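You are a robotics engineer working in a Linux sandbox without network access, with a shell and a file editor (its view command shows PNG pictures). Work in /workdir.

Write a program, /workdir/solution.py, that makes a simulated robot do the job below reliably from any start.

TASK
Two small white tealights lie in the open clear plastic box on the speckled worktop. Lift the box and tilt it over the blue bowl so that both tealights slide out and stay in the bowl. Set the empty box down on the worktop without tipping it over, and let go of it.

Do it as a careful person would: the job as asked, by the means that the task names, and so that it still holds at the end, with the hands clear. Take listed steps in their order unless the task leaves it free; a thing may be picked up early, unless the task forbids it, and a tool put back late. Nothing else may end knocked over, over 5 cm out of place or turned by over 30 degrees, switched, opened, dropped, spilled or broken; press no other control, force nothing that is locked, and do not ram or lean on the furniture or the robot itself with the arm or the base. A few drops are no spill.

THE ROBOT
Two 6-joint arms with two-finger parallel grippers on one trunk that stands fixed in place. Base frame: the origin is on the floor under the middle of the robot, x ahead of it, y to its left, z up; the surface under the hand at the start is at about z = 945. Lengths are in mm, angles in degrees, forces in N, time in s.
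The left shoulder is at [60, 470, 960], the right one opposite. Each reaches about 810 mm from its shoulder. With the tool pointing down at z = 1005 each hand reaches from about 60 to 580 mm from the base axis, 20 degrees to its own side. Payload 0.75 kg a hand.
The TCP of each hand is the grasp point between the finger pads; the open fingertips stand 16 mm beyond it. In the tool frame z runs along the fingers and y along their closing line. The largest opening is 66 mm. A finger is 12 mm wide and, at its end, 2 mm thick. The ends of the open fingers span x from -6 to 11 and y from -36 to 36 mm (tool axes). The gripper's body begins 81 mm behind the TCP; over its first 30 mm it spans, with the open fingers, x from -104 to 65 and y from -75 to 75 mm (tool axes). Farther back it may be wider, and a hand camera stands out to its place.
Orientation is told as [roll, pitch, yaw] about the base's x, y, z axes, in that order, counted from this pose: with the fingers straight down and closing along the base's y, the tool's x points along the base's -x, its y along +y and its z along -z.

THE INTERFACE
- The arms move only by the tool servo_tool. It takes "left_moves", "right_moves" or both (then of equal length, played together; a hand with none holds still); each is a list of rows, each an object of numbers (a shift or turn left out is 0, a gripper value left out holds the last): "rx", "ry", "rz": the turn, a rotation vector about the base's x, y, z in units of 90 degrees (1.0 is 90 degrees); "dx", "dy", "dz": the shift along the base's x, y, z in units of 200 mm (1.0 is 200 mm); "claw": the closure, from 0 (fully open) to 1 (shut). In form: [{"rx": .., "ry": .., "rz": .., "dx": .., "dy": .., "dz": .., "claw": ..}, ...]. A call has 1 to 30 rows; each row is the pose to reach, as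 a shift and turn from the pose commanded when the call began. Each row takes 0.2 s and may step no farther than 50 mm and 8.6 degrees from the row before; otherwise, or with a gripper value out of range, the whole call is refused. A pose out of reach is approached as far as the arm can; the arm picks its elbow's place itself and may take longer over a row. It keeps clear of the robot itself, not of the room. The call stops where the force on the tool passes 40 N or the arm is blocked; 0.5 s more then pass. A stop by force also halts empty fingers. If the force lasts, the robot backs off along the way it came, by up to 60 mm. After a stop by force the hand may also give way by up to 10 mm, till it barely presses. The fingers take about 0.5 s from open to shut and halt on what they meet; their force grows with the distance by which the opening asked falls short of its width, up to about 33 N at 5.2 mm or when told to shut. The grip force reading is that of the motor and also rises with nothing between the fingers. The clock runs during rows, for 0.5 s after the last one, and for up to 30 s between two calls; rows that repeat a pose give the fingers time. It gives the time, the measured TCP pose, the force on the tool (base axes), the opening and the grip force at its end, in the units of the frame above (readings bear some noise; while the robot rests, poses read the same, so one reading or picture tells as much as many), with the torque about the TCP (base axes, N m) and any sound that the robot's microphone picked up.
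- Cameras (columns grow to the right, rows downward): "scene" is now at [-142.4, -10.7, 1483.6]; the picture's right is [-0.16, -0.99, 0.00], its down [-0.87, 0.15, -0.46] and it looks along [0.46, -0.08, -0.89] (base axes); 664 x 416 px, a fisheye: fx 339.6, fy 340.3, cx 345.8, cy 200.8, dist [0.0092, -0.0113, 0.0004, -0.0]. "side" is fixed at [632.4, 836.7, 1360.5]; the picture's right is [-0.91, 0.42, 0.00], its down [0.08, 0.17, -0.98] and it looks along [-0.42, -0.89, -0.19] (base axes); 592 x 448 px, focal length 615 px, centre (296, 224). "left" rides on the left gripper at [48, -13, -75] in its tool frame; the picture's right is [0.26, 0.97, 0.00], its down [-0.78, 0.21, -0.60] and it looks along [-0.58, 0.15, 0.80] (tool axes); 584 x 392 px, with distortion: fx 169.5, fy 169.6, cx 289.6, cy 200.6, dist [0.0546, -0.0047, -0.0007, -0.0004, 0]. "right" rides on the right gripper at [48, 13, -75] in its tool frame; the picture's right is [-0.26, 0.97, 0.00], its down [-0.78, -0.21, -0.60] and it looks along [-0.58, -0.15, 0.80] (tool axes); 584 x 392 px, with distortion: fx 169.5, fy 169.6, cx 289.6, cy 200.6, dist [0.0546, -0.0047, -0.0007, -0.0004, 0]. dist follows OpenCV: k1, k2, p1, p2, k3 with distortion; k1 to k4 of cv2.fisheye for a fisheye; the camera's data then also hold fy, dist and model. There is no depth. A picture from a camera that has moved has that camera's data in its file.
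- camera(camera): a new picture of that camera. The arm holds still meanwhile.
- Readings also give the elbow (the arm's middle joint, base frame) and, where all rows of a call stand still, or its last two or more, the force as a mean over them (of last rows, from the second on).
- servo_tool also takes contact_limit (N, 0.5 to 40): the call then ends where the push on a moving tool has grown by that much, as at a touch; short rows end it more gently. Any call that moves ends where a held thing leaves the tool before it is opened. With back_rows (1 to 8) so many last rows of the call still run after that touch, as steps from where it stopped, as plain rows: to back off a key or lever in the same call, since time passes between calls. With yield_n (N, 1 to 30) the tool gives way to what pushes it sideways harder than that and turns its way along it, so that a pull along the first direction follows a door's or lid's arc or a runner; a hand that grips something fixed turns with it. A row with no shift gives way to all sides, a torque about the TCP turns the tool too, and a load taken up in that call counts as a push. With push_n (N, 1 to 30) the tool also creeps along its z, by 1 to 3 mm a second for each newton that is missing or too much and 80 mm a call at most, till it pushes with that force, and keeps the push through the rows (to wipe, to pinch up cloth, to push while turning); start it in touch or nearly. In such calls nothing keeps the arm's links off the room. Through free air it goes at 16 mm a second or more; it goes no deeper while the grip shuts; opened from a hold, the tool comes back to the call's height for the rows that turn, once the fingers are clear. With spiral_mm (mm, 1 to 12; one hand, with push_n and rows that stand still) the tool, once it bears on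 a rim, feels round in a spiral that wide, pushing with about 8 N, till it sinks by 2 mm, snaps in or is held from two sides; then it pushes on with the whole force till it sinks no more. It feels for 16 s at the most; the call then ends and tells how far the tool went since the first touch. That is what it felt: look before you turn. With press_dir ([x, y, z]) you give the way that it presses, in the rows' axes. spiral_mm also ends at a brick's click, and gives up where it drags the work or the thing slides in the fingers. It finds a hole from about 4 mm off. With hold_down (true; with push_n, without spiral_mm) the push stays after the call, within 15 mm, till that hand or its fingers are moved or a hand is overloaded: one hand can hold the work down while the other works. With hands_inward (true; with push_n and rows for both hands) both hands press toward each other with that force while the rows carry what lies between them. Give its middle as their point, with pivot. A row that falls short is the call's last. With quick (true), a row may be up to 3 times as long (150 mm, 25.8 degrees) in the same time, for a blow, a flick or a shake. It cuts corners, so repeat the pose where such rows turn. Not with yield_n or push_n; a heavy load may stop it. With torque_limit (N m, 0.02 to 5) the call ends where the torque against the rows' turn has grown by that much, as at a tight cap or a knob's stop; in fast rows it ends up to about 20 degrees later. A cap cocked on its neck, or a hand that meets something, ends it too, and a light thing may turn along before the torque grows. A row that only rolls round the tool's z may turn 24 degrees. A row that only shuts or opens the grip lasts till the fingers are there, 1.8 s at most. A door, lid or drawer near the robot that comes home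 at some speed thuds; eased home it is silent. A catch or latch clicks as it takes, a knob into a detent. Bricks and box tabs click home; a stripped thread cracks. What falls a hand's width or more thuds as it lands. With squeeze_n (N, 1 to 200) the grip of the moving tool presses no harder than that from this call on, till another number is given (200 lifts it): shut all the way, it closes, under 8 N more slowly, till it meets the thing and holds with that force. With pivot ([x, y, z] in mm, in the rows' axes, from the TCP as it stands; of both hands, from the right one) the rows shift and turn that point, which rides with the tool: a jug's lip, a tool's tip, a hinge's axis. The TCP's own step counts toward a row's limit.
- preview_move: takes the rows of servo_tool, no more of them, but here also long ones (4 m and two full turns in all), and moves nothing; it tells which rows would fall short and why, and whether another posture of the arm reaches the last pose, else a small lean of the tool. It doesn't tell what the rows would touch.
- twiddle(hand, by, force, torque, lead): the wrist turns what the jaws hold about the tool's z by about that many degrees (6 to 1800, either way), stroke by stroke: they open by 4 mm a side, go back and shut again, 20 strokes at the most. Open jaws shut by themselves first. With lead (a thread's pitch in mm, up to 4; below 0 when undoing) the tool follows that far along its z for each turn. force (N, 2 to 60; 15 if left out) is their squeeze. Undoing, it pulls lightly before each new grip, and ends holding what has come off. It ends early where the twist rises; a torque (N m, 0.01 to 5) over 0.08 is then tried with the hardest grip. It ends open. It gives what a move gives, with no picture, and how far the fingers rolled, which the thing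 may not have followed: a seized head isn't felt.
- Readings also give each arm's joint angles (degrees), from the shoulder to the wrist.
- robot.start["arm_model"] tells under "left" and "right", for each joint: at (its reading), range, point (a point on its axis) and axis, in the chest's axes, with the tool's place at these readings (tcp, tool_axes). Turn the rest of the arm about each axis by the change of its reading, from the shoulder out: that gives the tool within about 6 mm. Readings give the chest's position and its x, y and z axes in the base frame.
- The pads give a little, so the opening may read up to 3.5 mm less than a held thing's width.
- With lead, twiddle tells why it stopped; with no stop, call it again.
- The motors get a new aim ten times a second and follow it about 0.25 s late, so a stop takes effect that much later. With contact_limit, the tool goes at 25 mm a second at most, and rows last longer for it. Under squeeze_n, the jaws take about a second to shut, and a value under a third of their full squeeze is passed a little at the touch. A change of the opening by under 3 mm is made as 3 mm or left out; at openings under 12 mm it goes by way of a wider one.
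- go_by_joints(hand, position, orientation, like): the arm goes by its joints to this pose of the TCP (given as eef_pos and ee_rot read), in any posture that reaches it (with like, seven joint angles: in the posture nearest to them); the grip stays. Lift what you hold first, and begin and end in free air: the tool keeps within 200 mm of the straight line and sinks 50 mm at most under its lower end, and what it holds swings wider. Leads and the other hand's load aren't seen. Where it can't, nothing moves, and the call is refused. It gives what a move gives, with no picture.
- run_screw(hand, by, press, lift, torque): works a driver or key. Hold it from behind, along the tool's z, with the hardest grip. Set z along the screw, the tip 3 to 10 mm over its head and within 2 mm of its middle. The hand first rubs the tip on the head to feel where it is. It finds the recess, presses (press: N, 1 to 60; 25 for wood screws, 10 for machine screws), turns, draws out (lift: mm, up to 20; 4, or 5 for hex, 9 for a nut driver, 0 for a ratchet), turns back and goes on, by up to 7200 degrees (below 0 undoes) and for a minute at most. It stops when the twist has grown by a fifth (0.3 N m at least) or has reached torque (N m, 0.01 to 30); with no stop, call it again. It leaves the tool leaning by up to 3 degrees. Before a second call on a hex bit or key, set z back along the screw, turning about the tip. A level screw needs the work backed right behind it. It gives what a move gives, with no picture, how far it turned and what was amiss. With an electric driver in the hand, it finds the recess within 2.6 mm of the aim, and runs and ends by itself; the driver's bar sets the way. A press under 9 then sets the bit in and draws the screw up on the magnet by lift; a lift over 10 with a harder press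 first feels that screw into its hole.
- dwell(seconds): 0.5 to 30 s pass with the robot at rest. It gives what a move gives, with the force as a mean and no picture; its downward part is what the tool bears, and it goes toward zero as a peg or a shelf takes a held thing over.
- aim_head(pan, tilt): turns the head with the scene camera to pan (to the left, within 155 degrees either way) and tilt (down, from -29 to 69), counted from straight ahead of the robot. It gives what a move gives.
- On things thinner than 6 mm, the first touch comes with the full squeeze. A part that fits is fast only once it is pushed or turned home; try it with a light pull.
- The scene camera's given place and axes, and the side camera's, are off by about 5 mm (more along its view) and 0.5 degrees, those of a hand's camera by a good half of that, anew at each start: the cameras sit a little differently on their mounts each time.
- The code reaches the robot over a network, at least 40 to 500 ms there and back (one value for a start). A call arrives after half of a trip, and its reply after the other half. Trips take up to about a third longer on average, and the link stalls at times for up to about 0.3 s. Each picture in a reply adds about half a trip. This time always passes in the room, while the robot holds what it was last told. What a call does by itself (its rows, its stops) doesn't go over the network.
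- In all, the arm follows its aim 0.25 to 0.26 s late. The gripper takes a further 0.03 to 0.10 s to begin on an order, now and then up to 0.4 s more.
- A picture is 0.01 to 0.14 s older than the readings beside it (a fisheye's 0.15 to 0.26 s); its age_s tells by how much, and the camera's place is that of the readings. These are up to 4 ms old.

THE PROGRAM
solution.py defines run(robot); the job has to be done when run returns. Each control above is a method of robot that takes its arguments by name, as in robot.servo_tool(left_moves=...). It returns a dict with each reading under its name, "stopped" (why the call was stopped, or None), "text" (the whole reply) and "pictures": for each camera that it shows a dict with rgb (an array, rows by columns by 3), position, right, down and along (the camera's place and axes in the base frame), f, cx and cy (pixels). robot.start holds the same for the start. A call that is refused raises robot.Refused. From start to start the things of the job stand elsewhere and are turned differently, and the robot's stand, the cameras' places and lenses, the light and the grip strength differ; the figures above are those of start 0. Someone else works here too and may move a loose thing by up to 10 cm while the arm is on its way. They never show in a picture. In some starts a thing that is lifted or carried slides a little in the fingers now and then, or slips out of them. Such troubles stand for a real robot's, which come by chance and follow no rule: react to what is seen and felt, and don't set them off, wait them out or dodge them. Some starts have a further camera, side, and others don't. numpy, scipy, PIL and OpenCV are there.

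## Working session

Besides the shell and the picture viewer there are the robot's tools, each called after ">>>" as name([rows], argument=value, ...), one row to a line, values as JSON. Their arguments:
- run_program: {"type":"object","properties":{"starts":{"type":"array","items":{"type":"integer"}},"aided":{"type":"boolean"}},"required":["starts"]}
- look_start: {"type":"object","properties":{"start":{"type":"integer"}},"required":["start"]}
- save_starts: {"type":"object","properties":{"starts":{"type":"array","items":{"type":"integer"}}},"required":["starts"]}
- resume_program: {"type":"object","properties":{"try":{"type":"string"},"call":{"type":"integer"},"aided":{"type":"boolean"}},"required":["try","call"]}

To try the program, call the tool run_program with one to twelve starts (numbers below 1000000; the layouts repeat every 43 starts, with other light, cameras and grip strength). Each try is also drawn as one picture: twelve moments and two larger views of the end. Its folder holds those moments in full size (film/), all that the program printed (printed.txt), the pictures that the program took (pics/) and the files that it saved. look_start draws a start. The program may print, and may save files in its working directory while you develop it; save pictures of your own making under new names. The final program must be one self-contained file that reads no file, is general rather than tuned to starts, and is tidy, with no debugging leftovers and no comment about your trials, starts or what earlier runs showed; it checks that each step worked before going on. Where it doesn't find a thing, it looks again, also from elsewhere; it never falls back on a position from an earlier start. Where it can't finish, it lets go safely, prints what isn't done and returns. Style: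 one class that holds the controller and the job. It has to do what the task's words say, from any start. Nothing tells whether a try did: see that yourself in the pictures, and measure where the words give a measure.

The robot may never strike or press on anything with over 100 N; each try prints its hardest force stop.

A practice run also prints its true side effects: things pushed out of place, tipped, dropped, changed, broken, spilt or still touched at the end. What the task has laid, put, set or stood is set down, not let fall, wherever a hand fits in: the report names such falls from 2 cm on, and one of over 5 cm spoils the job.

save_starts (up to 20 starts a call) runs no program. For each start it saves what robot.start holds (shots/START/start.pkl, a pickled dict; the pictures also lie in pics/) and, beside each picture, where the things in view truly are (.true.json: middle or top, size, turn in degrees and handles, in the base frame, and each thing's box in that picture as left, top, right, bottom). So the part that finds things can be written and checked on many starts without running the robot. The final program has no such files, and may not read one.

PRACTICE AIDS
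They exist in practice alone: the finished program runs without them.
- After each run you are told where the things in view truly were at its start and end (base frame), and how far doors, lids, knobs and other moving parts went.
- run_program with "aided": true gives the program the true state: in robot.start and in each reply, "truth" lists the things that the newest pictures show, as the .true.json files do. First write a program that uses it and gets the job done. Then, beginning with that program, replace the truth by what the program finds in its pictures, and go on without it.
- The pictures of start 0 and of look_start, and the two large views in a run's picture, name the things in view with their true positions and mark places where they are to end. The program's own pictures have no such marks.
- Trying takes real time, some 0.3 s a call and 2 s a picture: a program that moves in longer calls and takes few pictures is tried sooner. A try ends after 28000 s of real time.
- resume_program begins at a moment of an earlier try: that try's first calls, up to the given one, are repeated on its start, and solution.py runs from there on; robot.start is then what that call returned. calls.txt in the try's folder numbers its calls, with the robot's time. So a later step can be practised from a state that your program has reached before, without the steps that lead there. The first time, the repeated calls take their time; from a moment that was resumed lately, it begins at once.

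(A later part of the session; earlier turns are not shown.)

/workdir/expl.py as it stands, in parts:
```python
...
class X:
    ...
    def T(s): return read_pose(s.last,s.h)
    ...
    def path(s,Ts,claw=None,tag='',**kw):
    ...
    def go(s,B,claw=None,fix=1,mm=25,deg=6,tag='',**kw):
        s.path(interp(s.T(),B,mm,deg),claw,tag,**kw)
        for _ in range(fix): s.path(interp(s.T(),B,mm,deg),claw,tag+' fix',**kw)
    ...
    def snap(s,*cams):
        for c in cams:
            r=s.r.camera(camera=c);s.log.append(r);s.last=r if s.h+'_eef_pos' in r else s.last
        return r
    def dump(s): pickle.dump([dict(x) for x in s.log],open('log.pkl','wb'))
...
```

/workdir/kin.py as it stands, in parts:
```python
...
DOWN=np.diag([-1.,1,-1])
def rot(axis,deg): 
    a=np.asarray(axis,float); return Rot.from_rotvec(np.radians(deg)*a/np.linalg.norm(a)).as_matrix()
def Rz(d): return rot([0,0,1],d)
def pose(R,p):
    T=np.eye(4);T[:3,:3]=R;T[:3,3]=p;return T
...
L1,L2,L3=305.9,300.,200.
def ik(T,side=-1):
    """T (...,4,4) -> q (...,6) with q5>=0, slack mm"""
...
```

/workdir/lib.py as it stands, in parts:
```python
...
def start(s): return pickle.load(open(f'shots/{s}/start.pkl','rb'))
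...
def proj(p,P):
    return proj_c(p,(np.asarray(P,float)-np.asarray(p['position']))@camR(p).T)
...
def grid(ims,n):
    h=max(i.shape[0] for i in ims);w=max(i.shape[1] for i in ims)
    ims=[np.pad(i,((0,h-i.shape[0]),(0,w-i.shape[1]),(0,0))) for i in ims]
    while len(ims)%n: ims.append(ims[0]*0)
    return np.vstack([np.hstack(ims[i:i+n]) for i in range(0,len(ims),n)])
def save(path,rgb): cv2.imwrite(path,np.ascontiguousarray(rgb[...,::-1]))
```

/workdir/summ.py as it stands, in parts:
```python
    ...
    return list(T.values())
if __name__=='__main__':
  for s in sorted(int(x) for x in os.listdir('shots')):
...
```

View /workdir/v/m1.png

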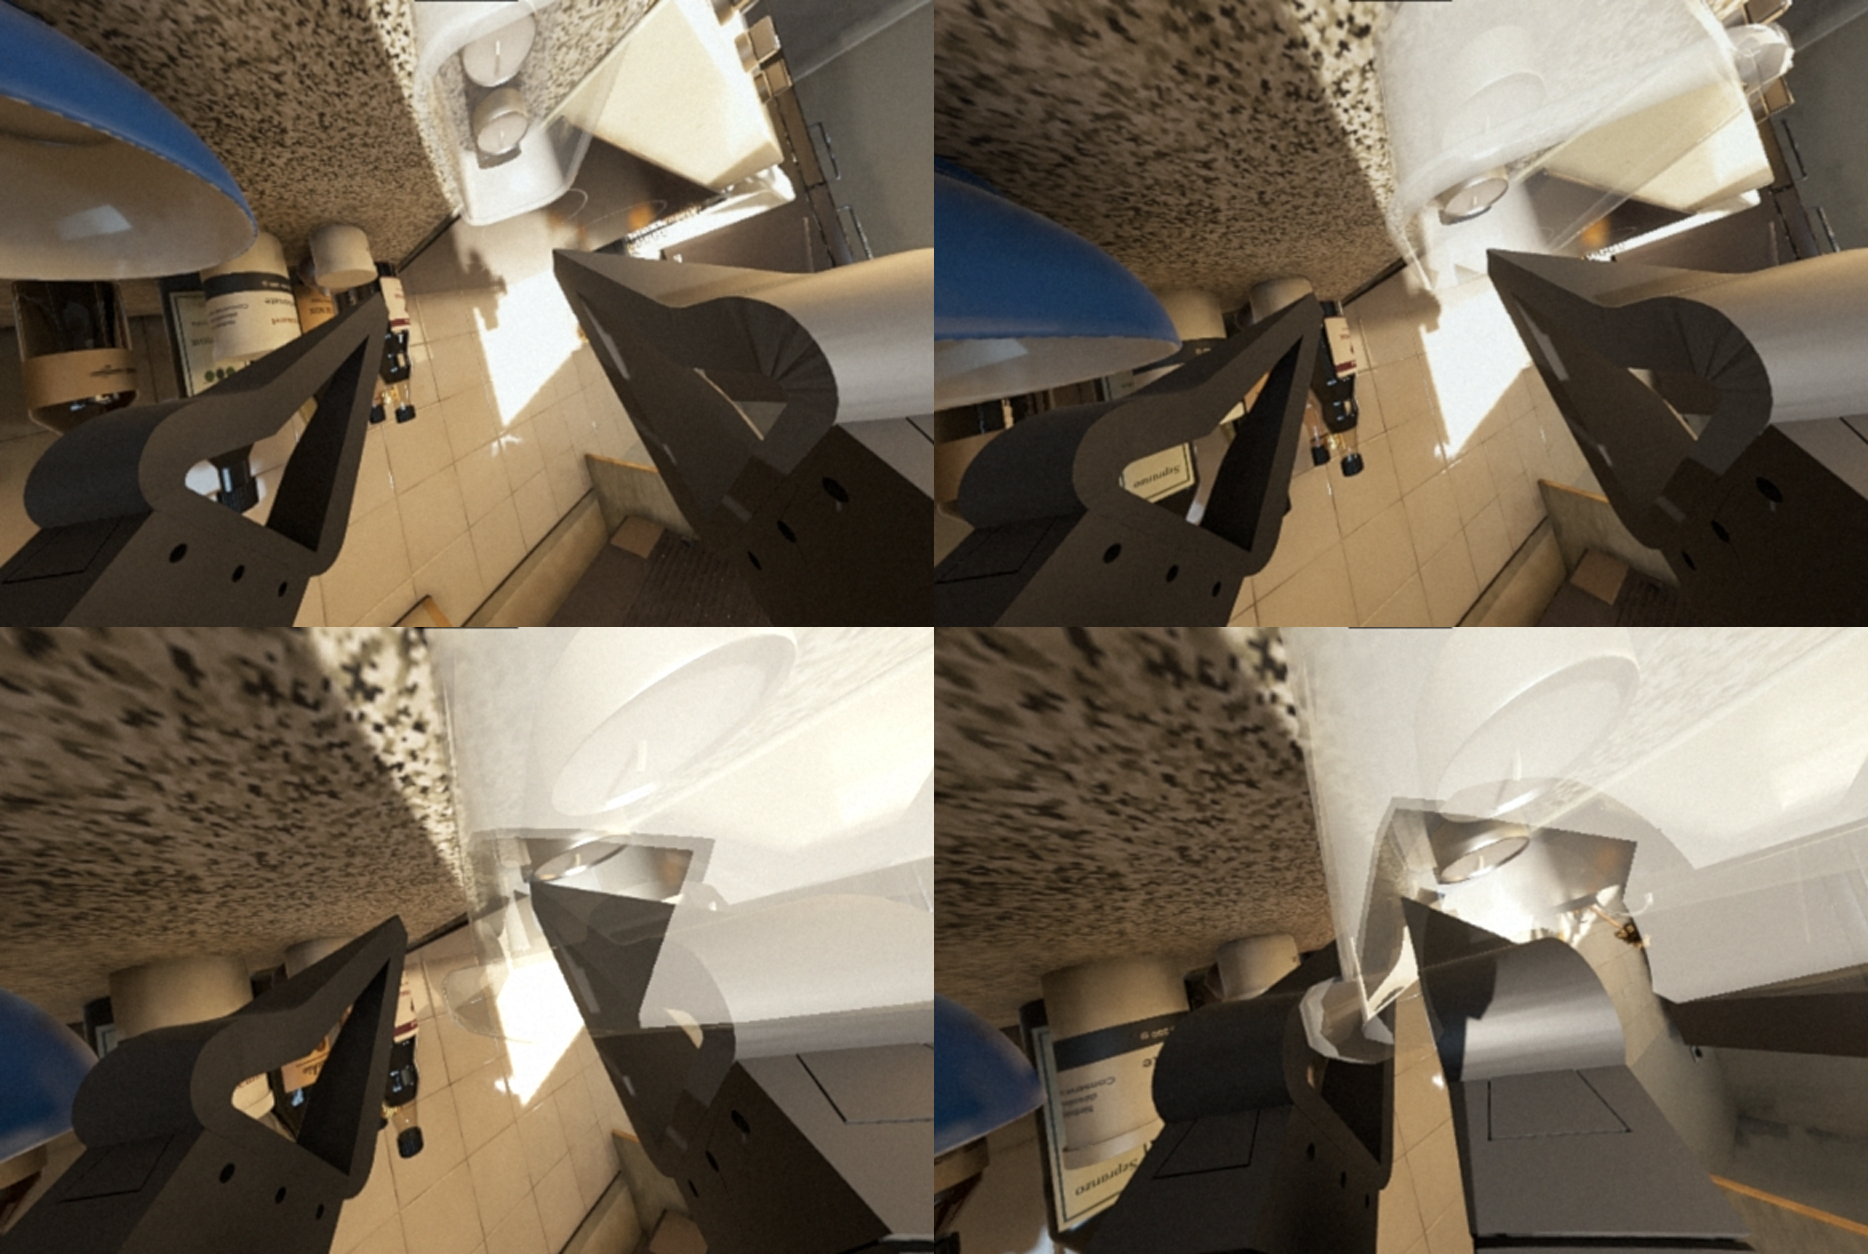

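```bash
cd /workdir; cat > t2.py <<'E'
from lib import *
import sys
L=pickle.load(open(sys.argv[1]+'/log.pkl','rb'))
ims=[]
for cam in('scene','side'):
  P=[r['pictures'][cam] for r in L[2:] if cam in r['pictures']]
  for p in P[-3:]:
    u,v=proj(p,[460,0,1020]).astype(int);k=70 if cam=='scene' else 130
    im=np.pad(p['rgb'],((200,200),(200,200),(0,0)))[v+200-k:v+200+k,u+200-k:u+200+k]
    im=(255*(im/255.)**0.75).astype(np.uint8)
    ims.append(cv2.resize(im,(620,620),interpolation=cv2.INTER_CUBIC))
save('v/m1.png',grid(ims,3))
E
python3 t2.py runs/004_start6
```

```text
(no output)
```

View /workdir/v/m1.png

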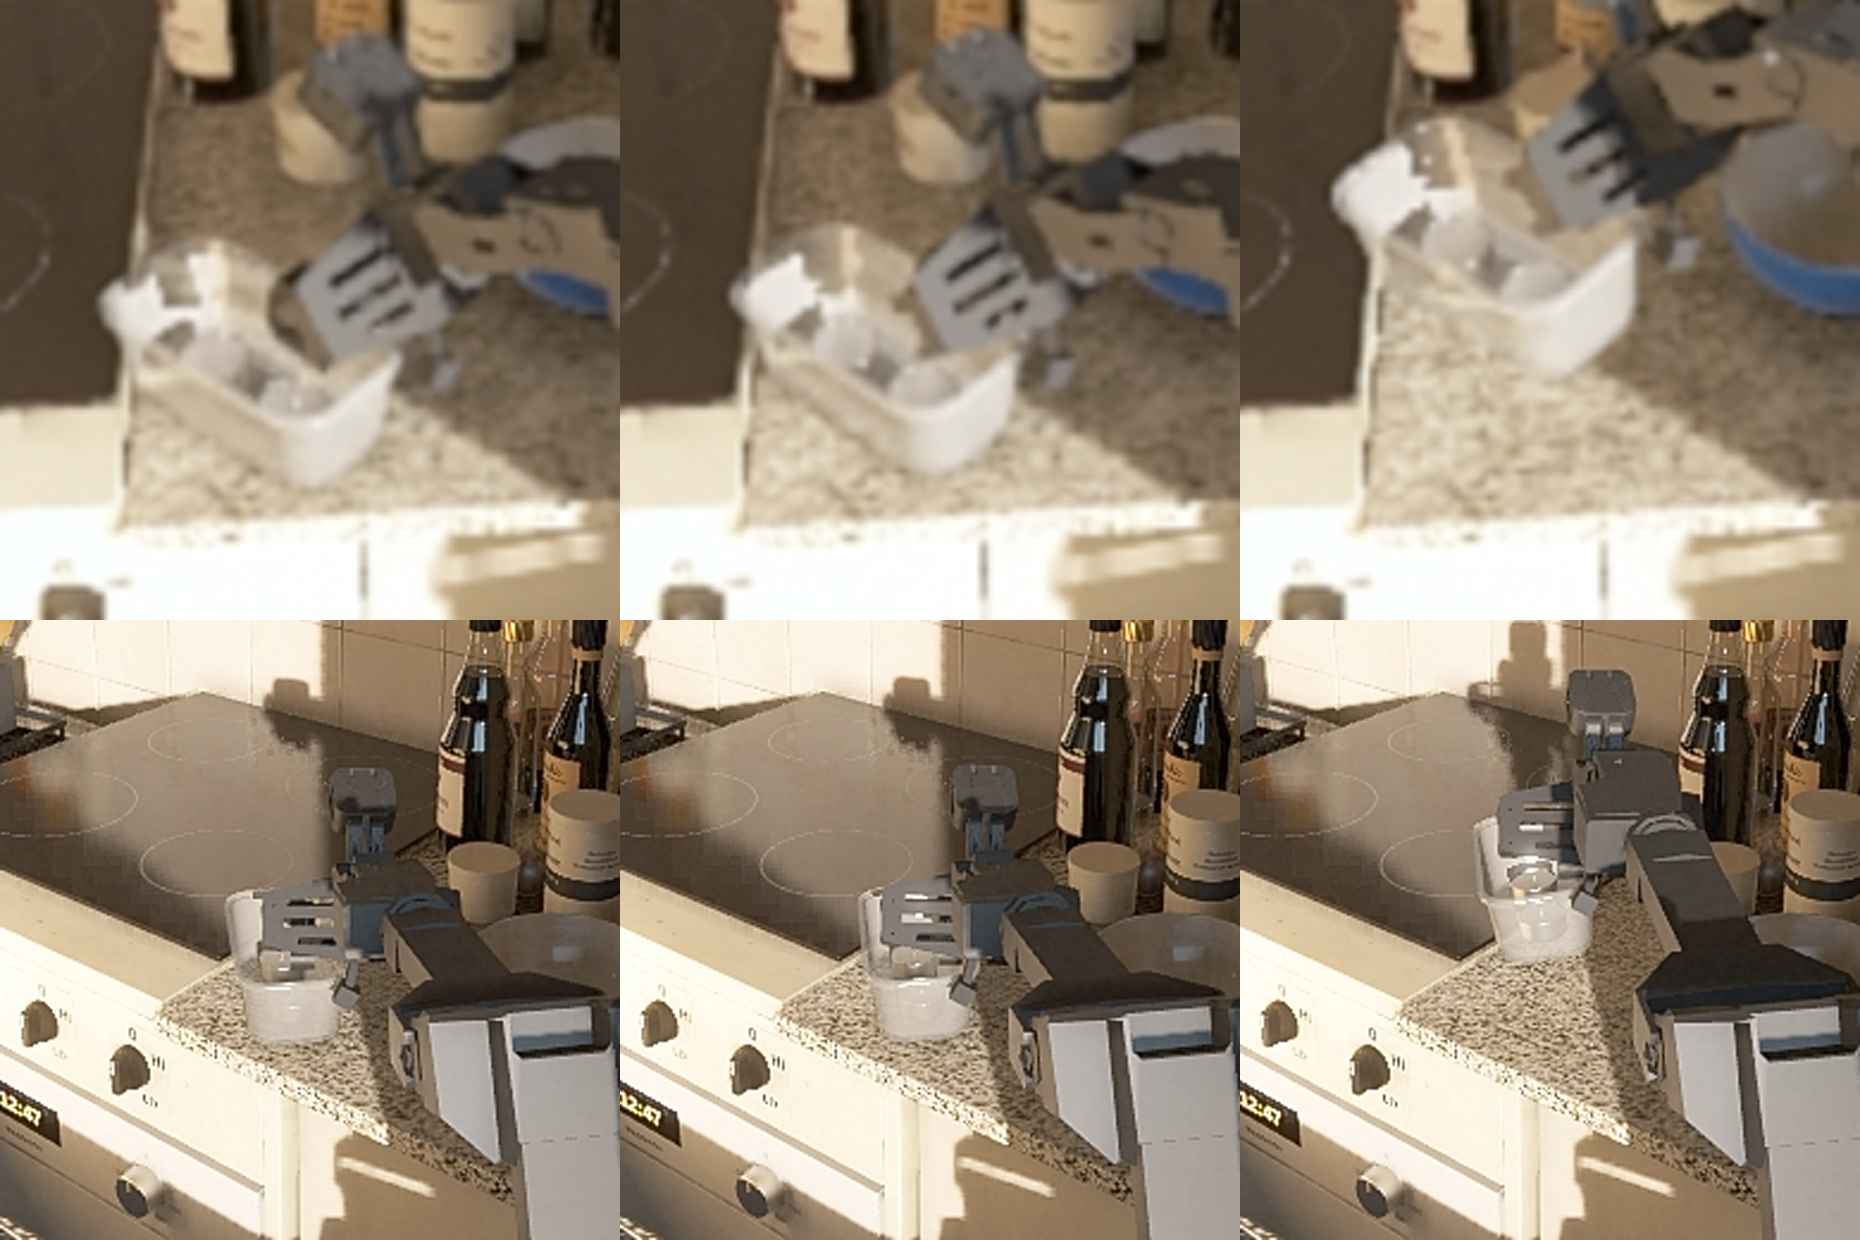

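```bash
cd /workdir; cat > solution.py <<'E'
import sys; sys.path.insert(0,'/workdir')
from expl import *
def run(robot):
    x=X(robot);x.h='left'
    c=robot.start['pictures']['side']
    p=np.array([400,520,1230.])
    v=p-c['position'];a=np.degrees(np.arctan2(v[1],v[0]))
    for yaw,cl in((a+180,0),(a+90,0),(a+90,1)):
        x.go(pose(Rz(yaw)@DOWN,p),claw=cl,fix=2)
        x.snap('side');x.log[-1]['T']=x.T()
    x.go(pose(DOWN,[300,470,1160]),claw=0,fix=0)
    x.h='right'
    robot.aim_head(pan=-5,tilt=45)
    x.go(pose(DOWN,[280,-350,1180]),fix=0)
    for p,t in(([370,-60,1080],0),([350,-60,1060],-15),([340,-70,1100],20)):
        x.go(pose(Rz(56)@rot([0,1,0],-t)@DOWN,p),fix=1)
        x.snap('right','scene');x.log[-1]['T']=x.T()
    x.dump()
E
```

```text
(no output)
```

>>> run_program(starts=[0], aided=true)

```text
start 0: the program ran to its end; ended at 25 s after 27 calls; force stops 0; side effects: none; picture: runs/005_start0/film.png
truly, at the start (base frame, mm): food box middle [375.0, 2.0, 975.0], turned 163.0 degrees; cereal bowl middle [377.0, -178.0, 979.0], turned 163.0 degrees; tealight middle [404.0, -7.0, 957.0], turned 73.0 degrees; tealight middle [346.0, 11.0, 957.0], turned 73.0 degrees; mixer dial middle [429.0, -480.0, 989.0], turned to 0.0 degrees (shut 0.0, open 90.0); jug mixer plug middle [370.0, -678.0, 1100.0], turned -180.0 degrees; jug mixer cord middle [423.0, -634.0, 972.0]; mixer jug middle [568.0, -420.0, 1129.0], turned -90.0 degrees; front large ring knob middle [290.0, 490.0, 872.0], turned to 0.0 degrees (shut 0.0, open 150.0); front small ring knob middle [290.0, 375.0, 872.0], turned to 0.0 degrees (shut 0.0, open 150.0); mixer lid middle [620.0, -420.0, 1260.0], turned -90.0 degrees; back small ring knob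 middle [290.0, 260.0, 872.0], turned to 0.0 degrees (shut 0.0, open 150.0); jug mixer middle [594.0, -420.0, 1101.0], turned -90.0 degrees; oven mode dial middle [284.0, 472.0, 755.0], turned to 0.0 degrees (shut 0.0, open 270.0); top corner unit drawer middle [524.0, -350.0, 814.0], slid to 0.0 (shut 0.0, open 475.0); back large ring knob middle [290.0, 145.0, 872.0], turned to 0.0 degrees (shut 0.0, open 150.0)
truly, at the end (base frame, mm): food box middle [375.0, 2.0, 975.0], turned 163.0 degrees; cereal bowl middle [377.0, -178.0, 979.0], turned 163.0 degrees; tealight middle [404.0, -7.0, 957.0], turned 73.0 degrees; tealight middle [346.0, 11.0, 957.0], turned 73.0 degrees; salt pot lid middle [603.0, -10.0, 994.0], turned -162.0 degrees; front large ring knob middle [290.0, 490.0, 872.0], turned to 0.0 degrees (shut 0.0, open 150.0); bicarbonate lid middle [628.0, -100.0, 1061.0], turned -162.0 degrees; salt pot middle [603.0, -10.0, 970.0], turned -162.0 degrees; front small ring knob middle [290.0, 375.0, 872.0], turned to 0.0 degrees (shut 0.0, open 150.0); bicarbonate tub middle [628.0, -100.0, 1004.0], turned -162.0 degrees; back large ring knob middle [290.0, 145.0, 872.0], turned to 0.0 degrees (shut 0.0, open 150.0); garlic bulb middle [662.0, -25.0, 973.0], turned -90.0 degrees; back small ring knob middle [290.0, 260.0, 872.0], turned to 0.0 degrees (shut 0.0, open 150.0); walnut oil bottle middle [722.0, -40.0, 1075.0], turned -134.0 degrees; wine vinegar bottle middle [704.0, 60.0, 1071.0], turned -159.0 degrees; walnut oil bottle cap middle [722.0, -40.0, 1195.0], turned -134.0 degrees
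truly, parts that move: mixer dial turns from 0 (shut) to 90 (open) degrees: 0 at the start, 0 to 0 on the way, 0 at the end; front large ring knob turns from 0 (shut) to 150 (open) degrees: 0 at the start, 0 to 0 on the way, 0 at the end; front small ring knob turns from 0 (shut) to 150 (open) degrees: 0 at the start, 0 to 0 on the way, 0 at the end; back small ring knob turns from 0 (shut) to 150 (open) degrees: 0 at the start, 0 to 0 on the way, 0 at the end; oven mode dial turns from 0 (shut) to 270 (open) degrees: 0 at the start, 0 to 0 on the way, 0 at the end; top corner unit drawer slides from 0 (shut) to 475 (open) mm: 0 at the start, 0 to 0 on the way, 0 at the end; back large ring knob turns from 0 (shut) to 150 (open) degrees: 0 at the start, 0 to 0 on the way, 0 at the end; oven temperature dial turns from 0 (shut) to 260 (open) degrees: 0 at the start, 0 to 0 on the way, 0 at the end
 t 2.4 [397.0, 517.2, 1225.4] [0.2, -0.4, 51.4] F [-17.4, -3.5, -20.6] op 66.0 0.0 q [-7.8, 7.0, 0.0, 47.4, -0.5, 125.5, 43.4] None []
 fix t 3.1 [397.8, 518.0, 1226.1] [0.1, -0.3, 52.2] F [-16.5, -4.0, -20.0] op 66.0 0.0 q [-7.9, 7.5, 0.0, 46.6, -0.3, 125.9, 44.1] None []
 fix t 3.9 [398.4, 519.0, 1226.1] [-0.2, -0.3, 53.0] F [4.7, -0.3, 9.6] op 66.0 0.0 q [-8.2, 7.5, 0.0, 46.6, -0.1, 125.6, 44.7] None []
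 t 6.4 [398.4, 520.8, 1226.6] [-0.2, -0.5, 3.0] F [-8.5, -0.7, -8.5] op 66.0 0.1 q [-8.7, 7.6, 0.0, 46.3, 0.3, 125.7, -5.5] None []
 fix t 7.9 [398.6, 519.4, 1226.6] [-0.4, -0.7, -19.3] F [-10.8, -2.4, -11.7] op 66.0 0.1 q [-8.7, 7.6, 0.0, 46.3, 0.7, 125.8, -27.5] None []
 fix t 9.1 [398.6, 519.8, 1226.5] [0.1, -0.4, -30.5] F [-2.0, -0.1, -0.1] op 66.0 0.0 q [-8.5, 7.6, 0.0, 46.3, 0.2, 125.8, -38.9] None []
 t 10.4 [399.8, 519.9, 1225.5] [0.2, -0.4, -33.8] F [-9.7, -0.8, -11.3] op 0.0 23.8 q [-8.4, 7.6, 0.0, 46.5, 0.1, 125.5, -42.2] None []
 fix t 11.2 [399.4, 519.7, 1226.3] [0.3, -0.5, -34.5] F [4.6, 1.7, 10.2] op 0.0 24.1 q [-8.4, 7.6, 0.0, 46.3, 0.1, 125.6, -42.9] None []
 fix t 12.0 [399.3, 519.5, 1226.2] [0.2, -0.4, -35.1] F [-11.0, -2.3, -12.2] op 0.0 24.1 q [-8.4, 7.6, 0.0, 46.3, 0.1, 125.6, -43.4] None []
 t 13.8 [302.5, 470.9, 1159.8] [0.3, 1.0, -0.6] F [12.4, 1.7, 10.8] op 66.0 0.3 q [0.1, -18.4, 0.0, 89.7, -0.4, 109.7, -0.7] None []
 t 16.6 [279.5, -352.5, 1180.9] [-0.1, -0.1, -0.2] F [-7.9, -4.9, -11.2] op 66.0 0.0 q [28.3, -16.4, 0.0, 83.6, -0.1, 112.8, 28.4] None []
 t 19.8 [372.8, -59.4, 1077.5] [0.2, 0.0, 55.5] F [-4.5, -7.8, -2.1] op 66.0 0.0 q [52.6, 45.6, 0.0, 14.4, 0.2, 120.0, -2.8] None []
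 fix t 20.6 [371.2, -56.4, 1066.4] [0.3, 1.5, 56.1] F [3.5, 5.5, -1.0] op 66.0 0.0 q [53.0, 47.3, 0.0, 13.4, 0.3, 120.8, -3.1] None []
 t 21.5 [367.7, -58.3, 1068.2] [0.1, 2.2, 56.4] F [-2.2, -4.4, -3.2] op 66.0 0.1 q [53.2, 46.7, 0.0, 14.3, 0.0, 121.2, -3.3] None []
 fix t 22.2 [364.7, -60.2, 1072.8] [0.0, 2.3, 56.5] F [-3.0, -5.4, -1.4] op 66.0 0.1 q [53.4, 46.5, 0.0, 13.7, -0.1, 122.2, -3.2] None []
 t 23.9 [342.1, -67.4, 1088.8] [0.0, -18.5, 56.1] F [11.0, 14.6, 7.1] op 66.0 0.0 q [54.8, 14.2, 0.0, 67.8, 0.4, 79.6, -1.4] None []
 fix t 24.6 [340.4, -69.4, 1096.3] [-0.2, -19.4, 56.3] F [3.0, 1.7, -5.5] op 66.0 0.0 q [54.9, 13.1, 0.0, 68.1, 0.2, 79.4, -1.4] None []
```

```bash
cd /workdir; cat > t2.py <<'E'
from lib import *
import sys
L=pickle.load(open(sys.argv[1]+'/log.pkl','rb'))
ims=[]
for r in (L[1],L[3]):
    p=r['pictures']['side'];T=r['T']
    # rectify onto tool plane facing the camera
    v=T[:3,:3].T@(p['position']-T[:3,3]);ax=1 if abs(v[0])>abs(v[1]) else 0
    a,z=np.meshgrid(np.arange(-125,125,.28),np.arange(-240,40,.28))
    Q=np.zeros(a.shape+(3,));Q[...,ax]=a;Q[...,2]=z
    uv=proj(p,Q@T[:3,:3].T+T[:3,3]).astype(np.float32)
    im=cv2.remap(p['rgb'],uv[...,0],uv[...,1],cv2.INTER_CUBIC);im=(255*(im/255.)**0.55).astype(np.uint8)
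    for g in range(-120,121,20):
        u=int((g+125)/.28);cv2.line(im,(u,0),(u,2000),(0,255,0),1);cv2.putText(im,str(g),(u+2,990),0,.45,(255,0,0))
    for g in range(-220,40,20):
        u=int((g+240)/.28);cv2.line(im,(0,u),(2000,u),(0,255,0),1);cv2.putText(im,str(g),(2,u-2),0,.45,(255,0,0))
    ims.append(im);print(v,ax)
save('v/m1.png',grid(ims,2))
E
python3 t2.py runs/005_start0
```

```text
[-395.24952209    3.85397127 -132.34656095] 1
[  -9.25641371  394.01699731 -132.86408333] 0
```

View /workdir/v/m1.png

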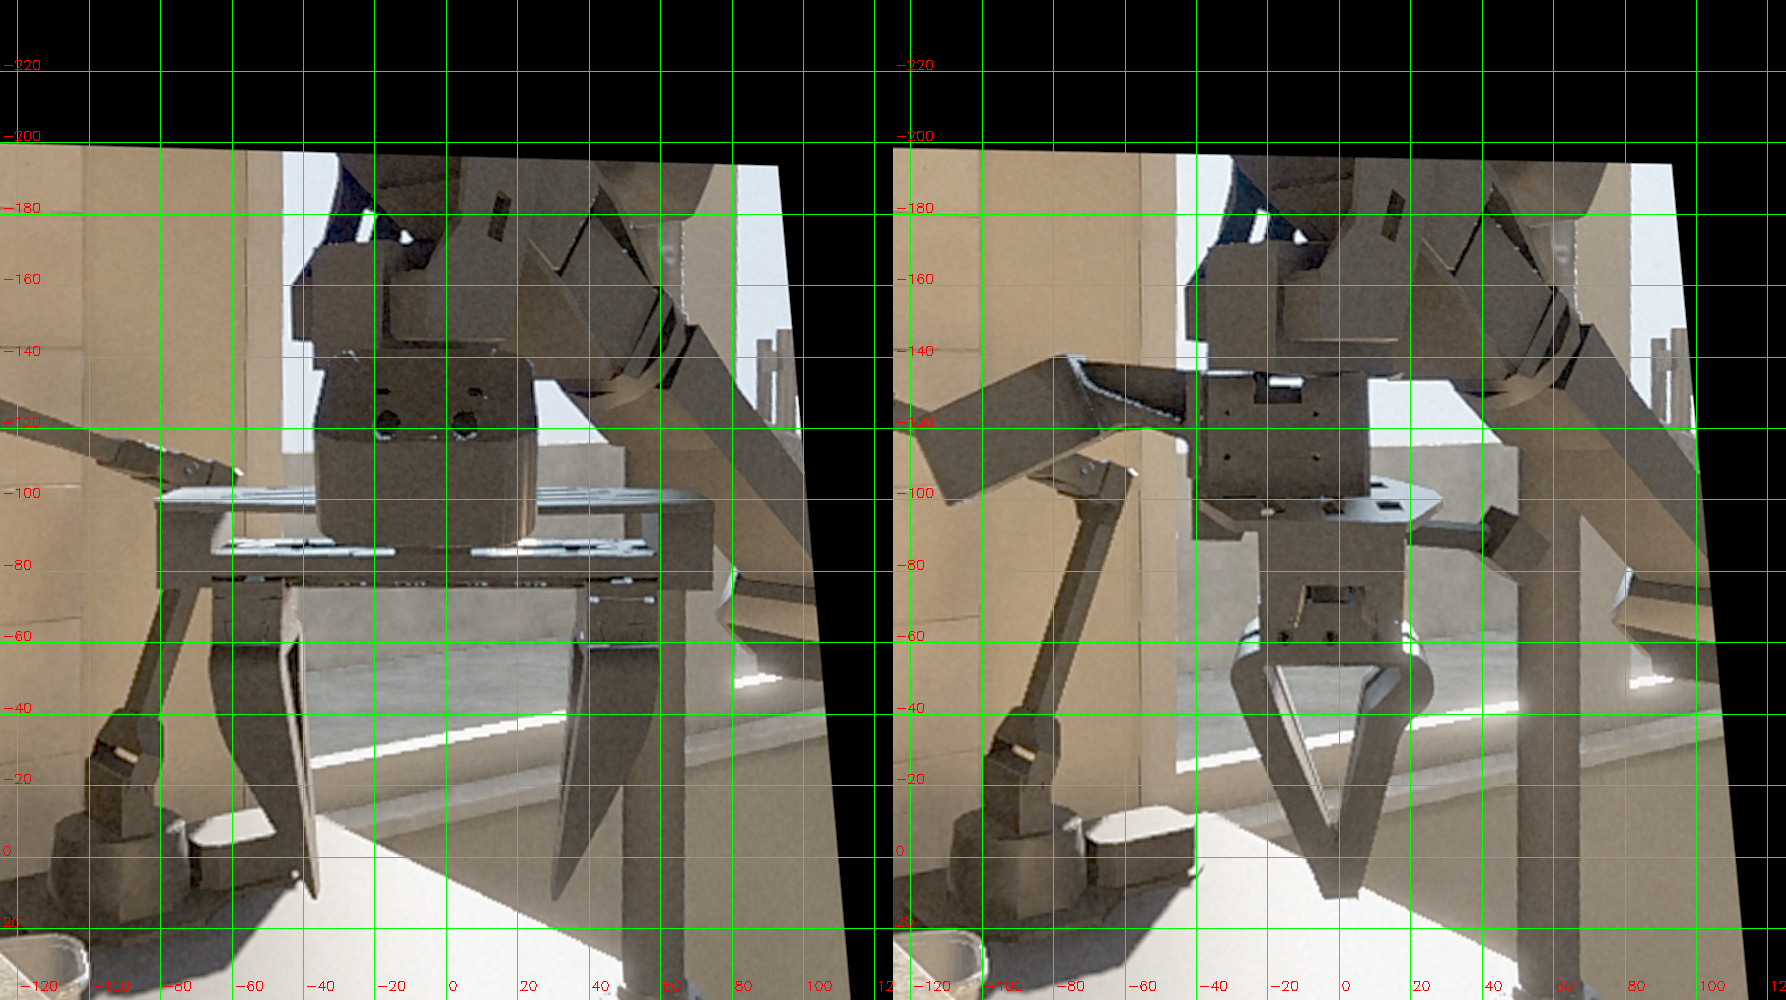

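```bash
cd /workdir; cat > t2.py <<'E'
from lib import *
import sys
L=pickle.load(open(sys.argv[1]+'/log.pkl','rb'))
def rr(a,b,r,z,n=6):
    P=[]
    for k,(sx,sy) in enumerate(((1,1),(-1,1),(-1,-1),(1,-1))):
        for t in np.linspace(0,np.pi/2,n)+k*np.pi/2: P.append([sx*(a-r)+r*np.cos(t),sy*(b-r)+r*np.sin(t),z])
    P=np.array(P);Q=[]
    for i in range(len(P)):
        for t in np.linspace(0,1,max(2,int(np.linalg.norm(P[i]-P[i-1])/5)))[:-1]: Q.append(P[i-1]+(P[i]-P[i-1])*t)
    return np.array(Q)
ims=[]
for r in (L[4],L[8]):
    p=r['pictures']['right'];k=3
    im=cv2.resize(p['rgb'],None,fx=k,fy=k,interpolation=cv2.INTER_CUBIC)
    R=Rot.from_euler('z',163,degrees=True).as_matrix()
    raw=im.copy()
    for P in (rr(81,45,20,61),rr(68,33,15,0)):
        for u,v in (proj(p,P@R.T+[375,2,945])+.5)*k-.5: cv2.circle(im,(int(u),int(v)),2,(255,0,0),-1)
    ims+= [raw[0:750,400:1350],im[0:750,400:1350]]
save('v/m1.png',grid(ims,2))
E
python3 t2.py runs/005_start0
```

```text
(no output)
```

View /workdir/v/m1.png

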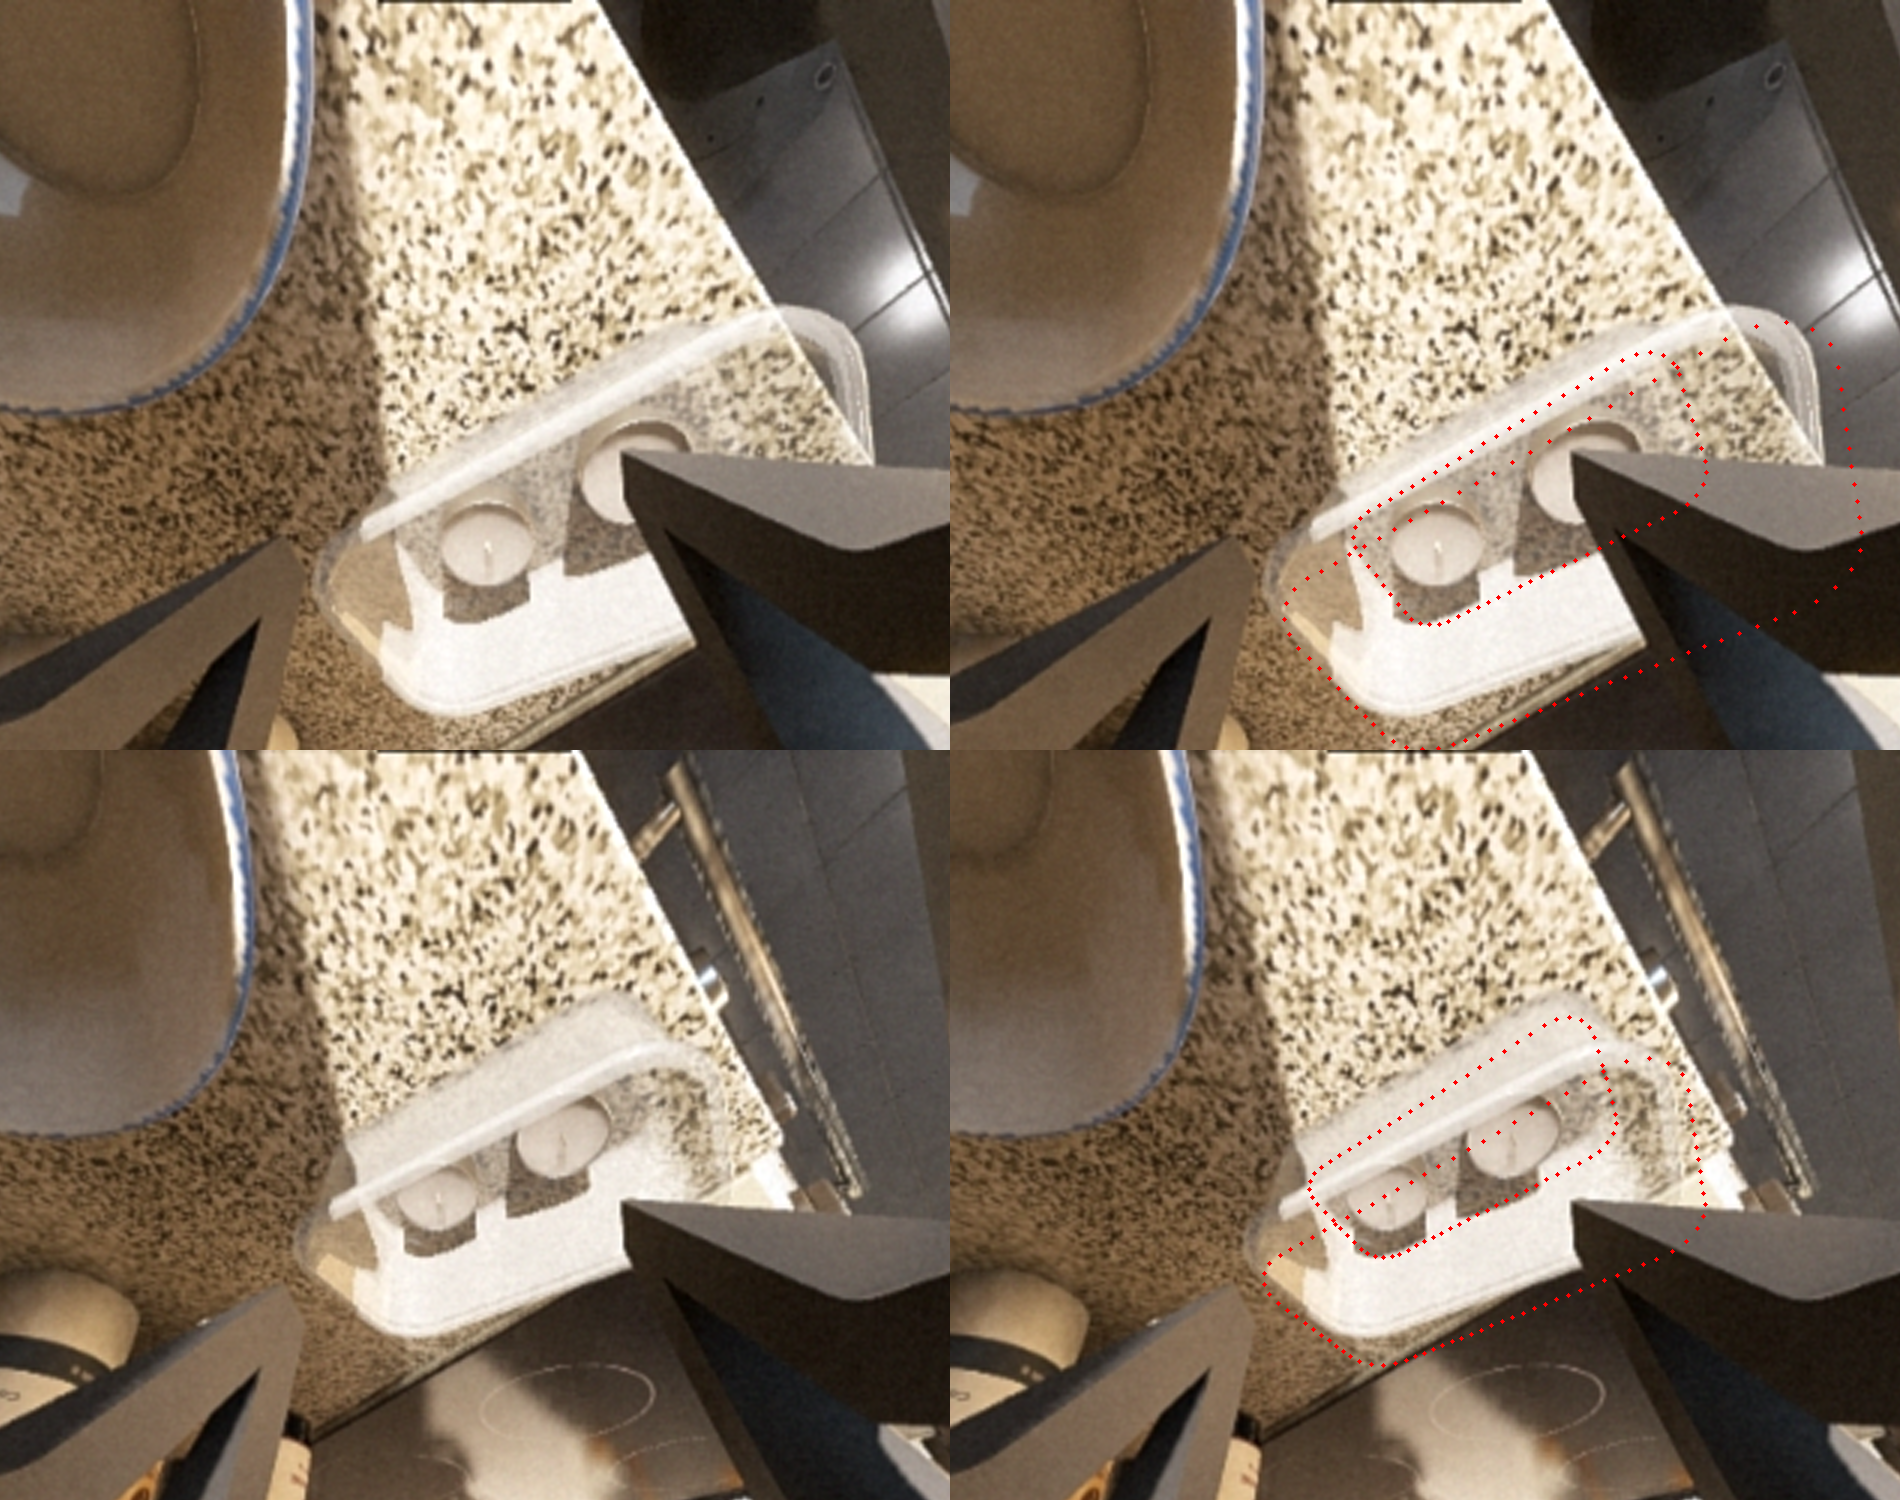

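```bash
cd /workdir
cat > plan.py <<'E'
import numpy as np
from kin import *
TOP=945.;BL,BW,BH=81.,45.,61.;BOWL_R,BOWL_H=75.,68.;LEAN=8.
def outline(a,b,r,z,step=12):
    P=[]
    for k,(sx,sy) in enumerate(((1,1),(-1,1),(-1,-1),(1,-1))):
        for t in np.linspace(0,np.pi/2,4)+k*np.pi/2: P.append([sx*(a-r)+r*np.cos(t),sy*(b-r)+r*np.sin(t),z])
    P=np.array(P);Q=[]
    for i in range(len(P)):
        n=max(1,int(np.linalg.norm(P[i]-P[i-1])/step))
        Q+=[P[i-1]+(P[i]-P[i-1])*t/n for t in range(n)]
    return np.array(Q)
def block(x,y,z): return np.array([[a,b,c] for a in x for b in y for c in z],float)
BOXP=np.vstack([outline(BL,BW,20,BH,40),outline(69,34,15,0,40)])
BODY=np.vstack([block((-18,22),(-75,-38,0,38,75),(-97,-78)),block((42,64),(3,23),(-92,-72)),block((-112,-75),(-23,23),(-136,-96)),
  block((-36,36),(-36,36),(-135,-185,-235))])
def fingers(op):
    return np.vstack([block(x,(-y-op/2,-op/2,op/2,y+op/2),(z,)) for x,y,z in(((-4,9),2,16),((-14,15),13,-10),((-20,21),20,-26),((-26,31),25,-42),((-20,22),28,-62))])
HAND=np.vstack([BODY,fingers(50)[::1]])
def apply(T,P): return P@np.swapaxes(T[...,:3,:3],-1,-2)+T[...,None,:3,3]
def rrect(P,a,b,r):
    q=np.abs(P[...,:2])-[a-r,b-r]
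    return np.linalg.norm(np.maximum(q,0),axis=-1)+np.minimum(q.max(-1),0)-r
def grasps():
    out=[]
    for k in range(4):
        n=Rz(90*k)[:,0];half,span=(BL,BW) if k%2==0 else (BW,BL)
        up=np.cos(np.radians(LEAN))*np.array([0,0,1.])+np.sin(np.radians(LEAN))*n
        for sg in(1,-1):
            w=sg*np.cross([0,0,1],n)
            for t in range(0,61,5):
                for s in ((-6,0,6) if k%2==0 else (-36,-24,-12,0,12,24,36)):
                    z=-np.cos(np.radians(t))*up+np.sin(np.radians(t))*w;x=-np.sin(np.radians(t))*up-np.cos(np.radians(t))*w
                    H=pose(np.stack([x,np.cross(z,x),z],1),n*(half-6)+w*s+[0,0,BH-14])
                    P=apply(H,BODY);d=rrect(P,BL,BW,20)
                    cb=np.hypot(np.maximum(np.abs(d+3)-3,0),np.maximum(P[:,2]-BH,0)).min()
                    F=apply(H,fingers(44));F=F[F@n<half-10]
                    e=np.abs(F@w)-(span-3)
                    cf=np.hypot(np.maximum(np.abs(e)-3,0),np.maximum(F[:,2]-BH,0));cf[(e>0)&(F[:,2]<BH)]=0
                    out.append(dict(k=k,sg=sg,t=t,s=s,H=H,cb=cb,cf=cf.min(),w=w,n=n))
    return out
if __name__=='__main__':
    for g in grasps():
        if g['k']<2 and g['t']>=20 and min(g['cb'],g['cf'])>7: print(g['k'],g['sg'],g['t'],g['s'],round(g['cb']),round(g['cf']),end=' | ')
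E
python3 plan.py
```

```text
0 1 20 -6 49 8 | 0 1 20 0 46 12 | 0 1 20 6 43 17 | 0 1 25 0 43 10 | 0 1 25 6 40 14 | 0 1 30 0 41 8 | 0 1 30 6 37 10 | 0 -1 20 -6 49 8 | 0 -1 20 0 46 12 | 0 -1 20 6 44 17 | 0 -1 25 0 44 10 | 0 -1 25 6 41 14 | 0 -1 30 0 42 8 | 0 -1 30 6 38 10 | 1 1 20 -36 46 12 | 1 1 20 -24 41 19 | 1 1 20 -12 37 26 | 1 1 20 0 33 36 | 1 1 20 12 32 47 | 1 1 20 24 32 41 | 1 1 20 36 32 29 | 1 1 25 -36 43 10 | 1 1 25 -24 37 15 | 1 1 25 -12 33 22 | 1 1 25 0 27 32 | 1 1 25 12 24 43 | 1 1 25 24 24 41 | 1 1 25 36 24 29 | 1 1 30 -36 41 8 | 1 1 30 -24 33 10 | 1 1 30 -12 29 18 | 1 1 30 0 22 29 | 1 1 30 12 17 40 | 1 1 30 24 16 40 | 1 1 30 36 16 28 | 1 1 35 -12 24 15 | 1 1 35 0 17 26 | 1 1 35 12 10 38 | 1 1 35 24 8 39 | 1 1 35 36 8 27 | 1 1 40 -12 19 12 | 1 1 40 0 15 24 | 1 1 45 -12 15 11 | 1 1 45 0 8 23 | 1 1 50 -12 14 11 | 1 -1 20 -36 46 12 | 1 -1 20 -24 42 19 | 1 -1 20 -12 38 26 | 1 -1 20 0 34 36 | 1 -1 20 12 32 47 | 1 -1 20 24 31 41 | 1 -1 20 36 31 29 | 1 -1 25 -36 44 10 | 1 -1 25 -24 38 15 | 1 -1 25 -12 34 22 | 1 -1 25 0 28 32 | 1 -1 25 12 24 43 | 1 -1 25 24 24 41 | 1 -1 25 36 24 29 | 1 -1 30 -36 42 8 | 1 -1 30 -24 34 10 | 1 -1 30 -12 29 18 | 1 -1 30 0 23 29 | 1 -1 30 12 18 40 | 1 -1 30 24 16 40 | 1 -1 30 36 16 28 | 1 -1 35 -12 25 15 | 1 -1 35 0 20 26 | 1 -1 35 12 12 38 | 1 -1 35 24 8 39 | 1 -1 35 36 8 27 | 1 -1 40 -12 21 12 | 1 -1 40 0 15 24 | 1 -1 40 12 9 36 | 1 -1 45 -12 19 11 | 1 -1 45 0 10 23 | 1 -1 50 -12 18 11 | 1 -1 50 0 8 18 | 1 -1 55 0 8 13 | 1 -1 60 0 7 10 | 
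```

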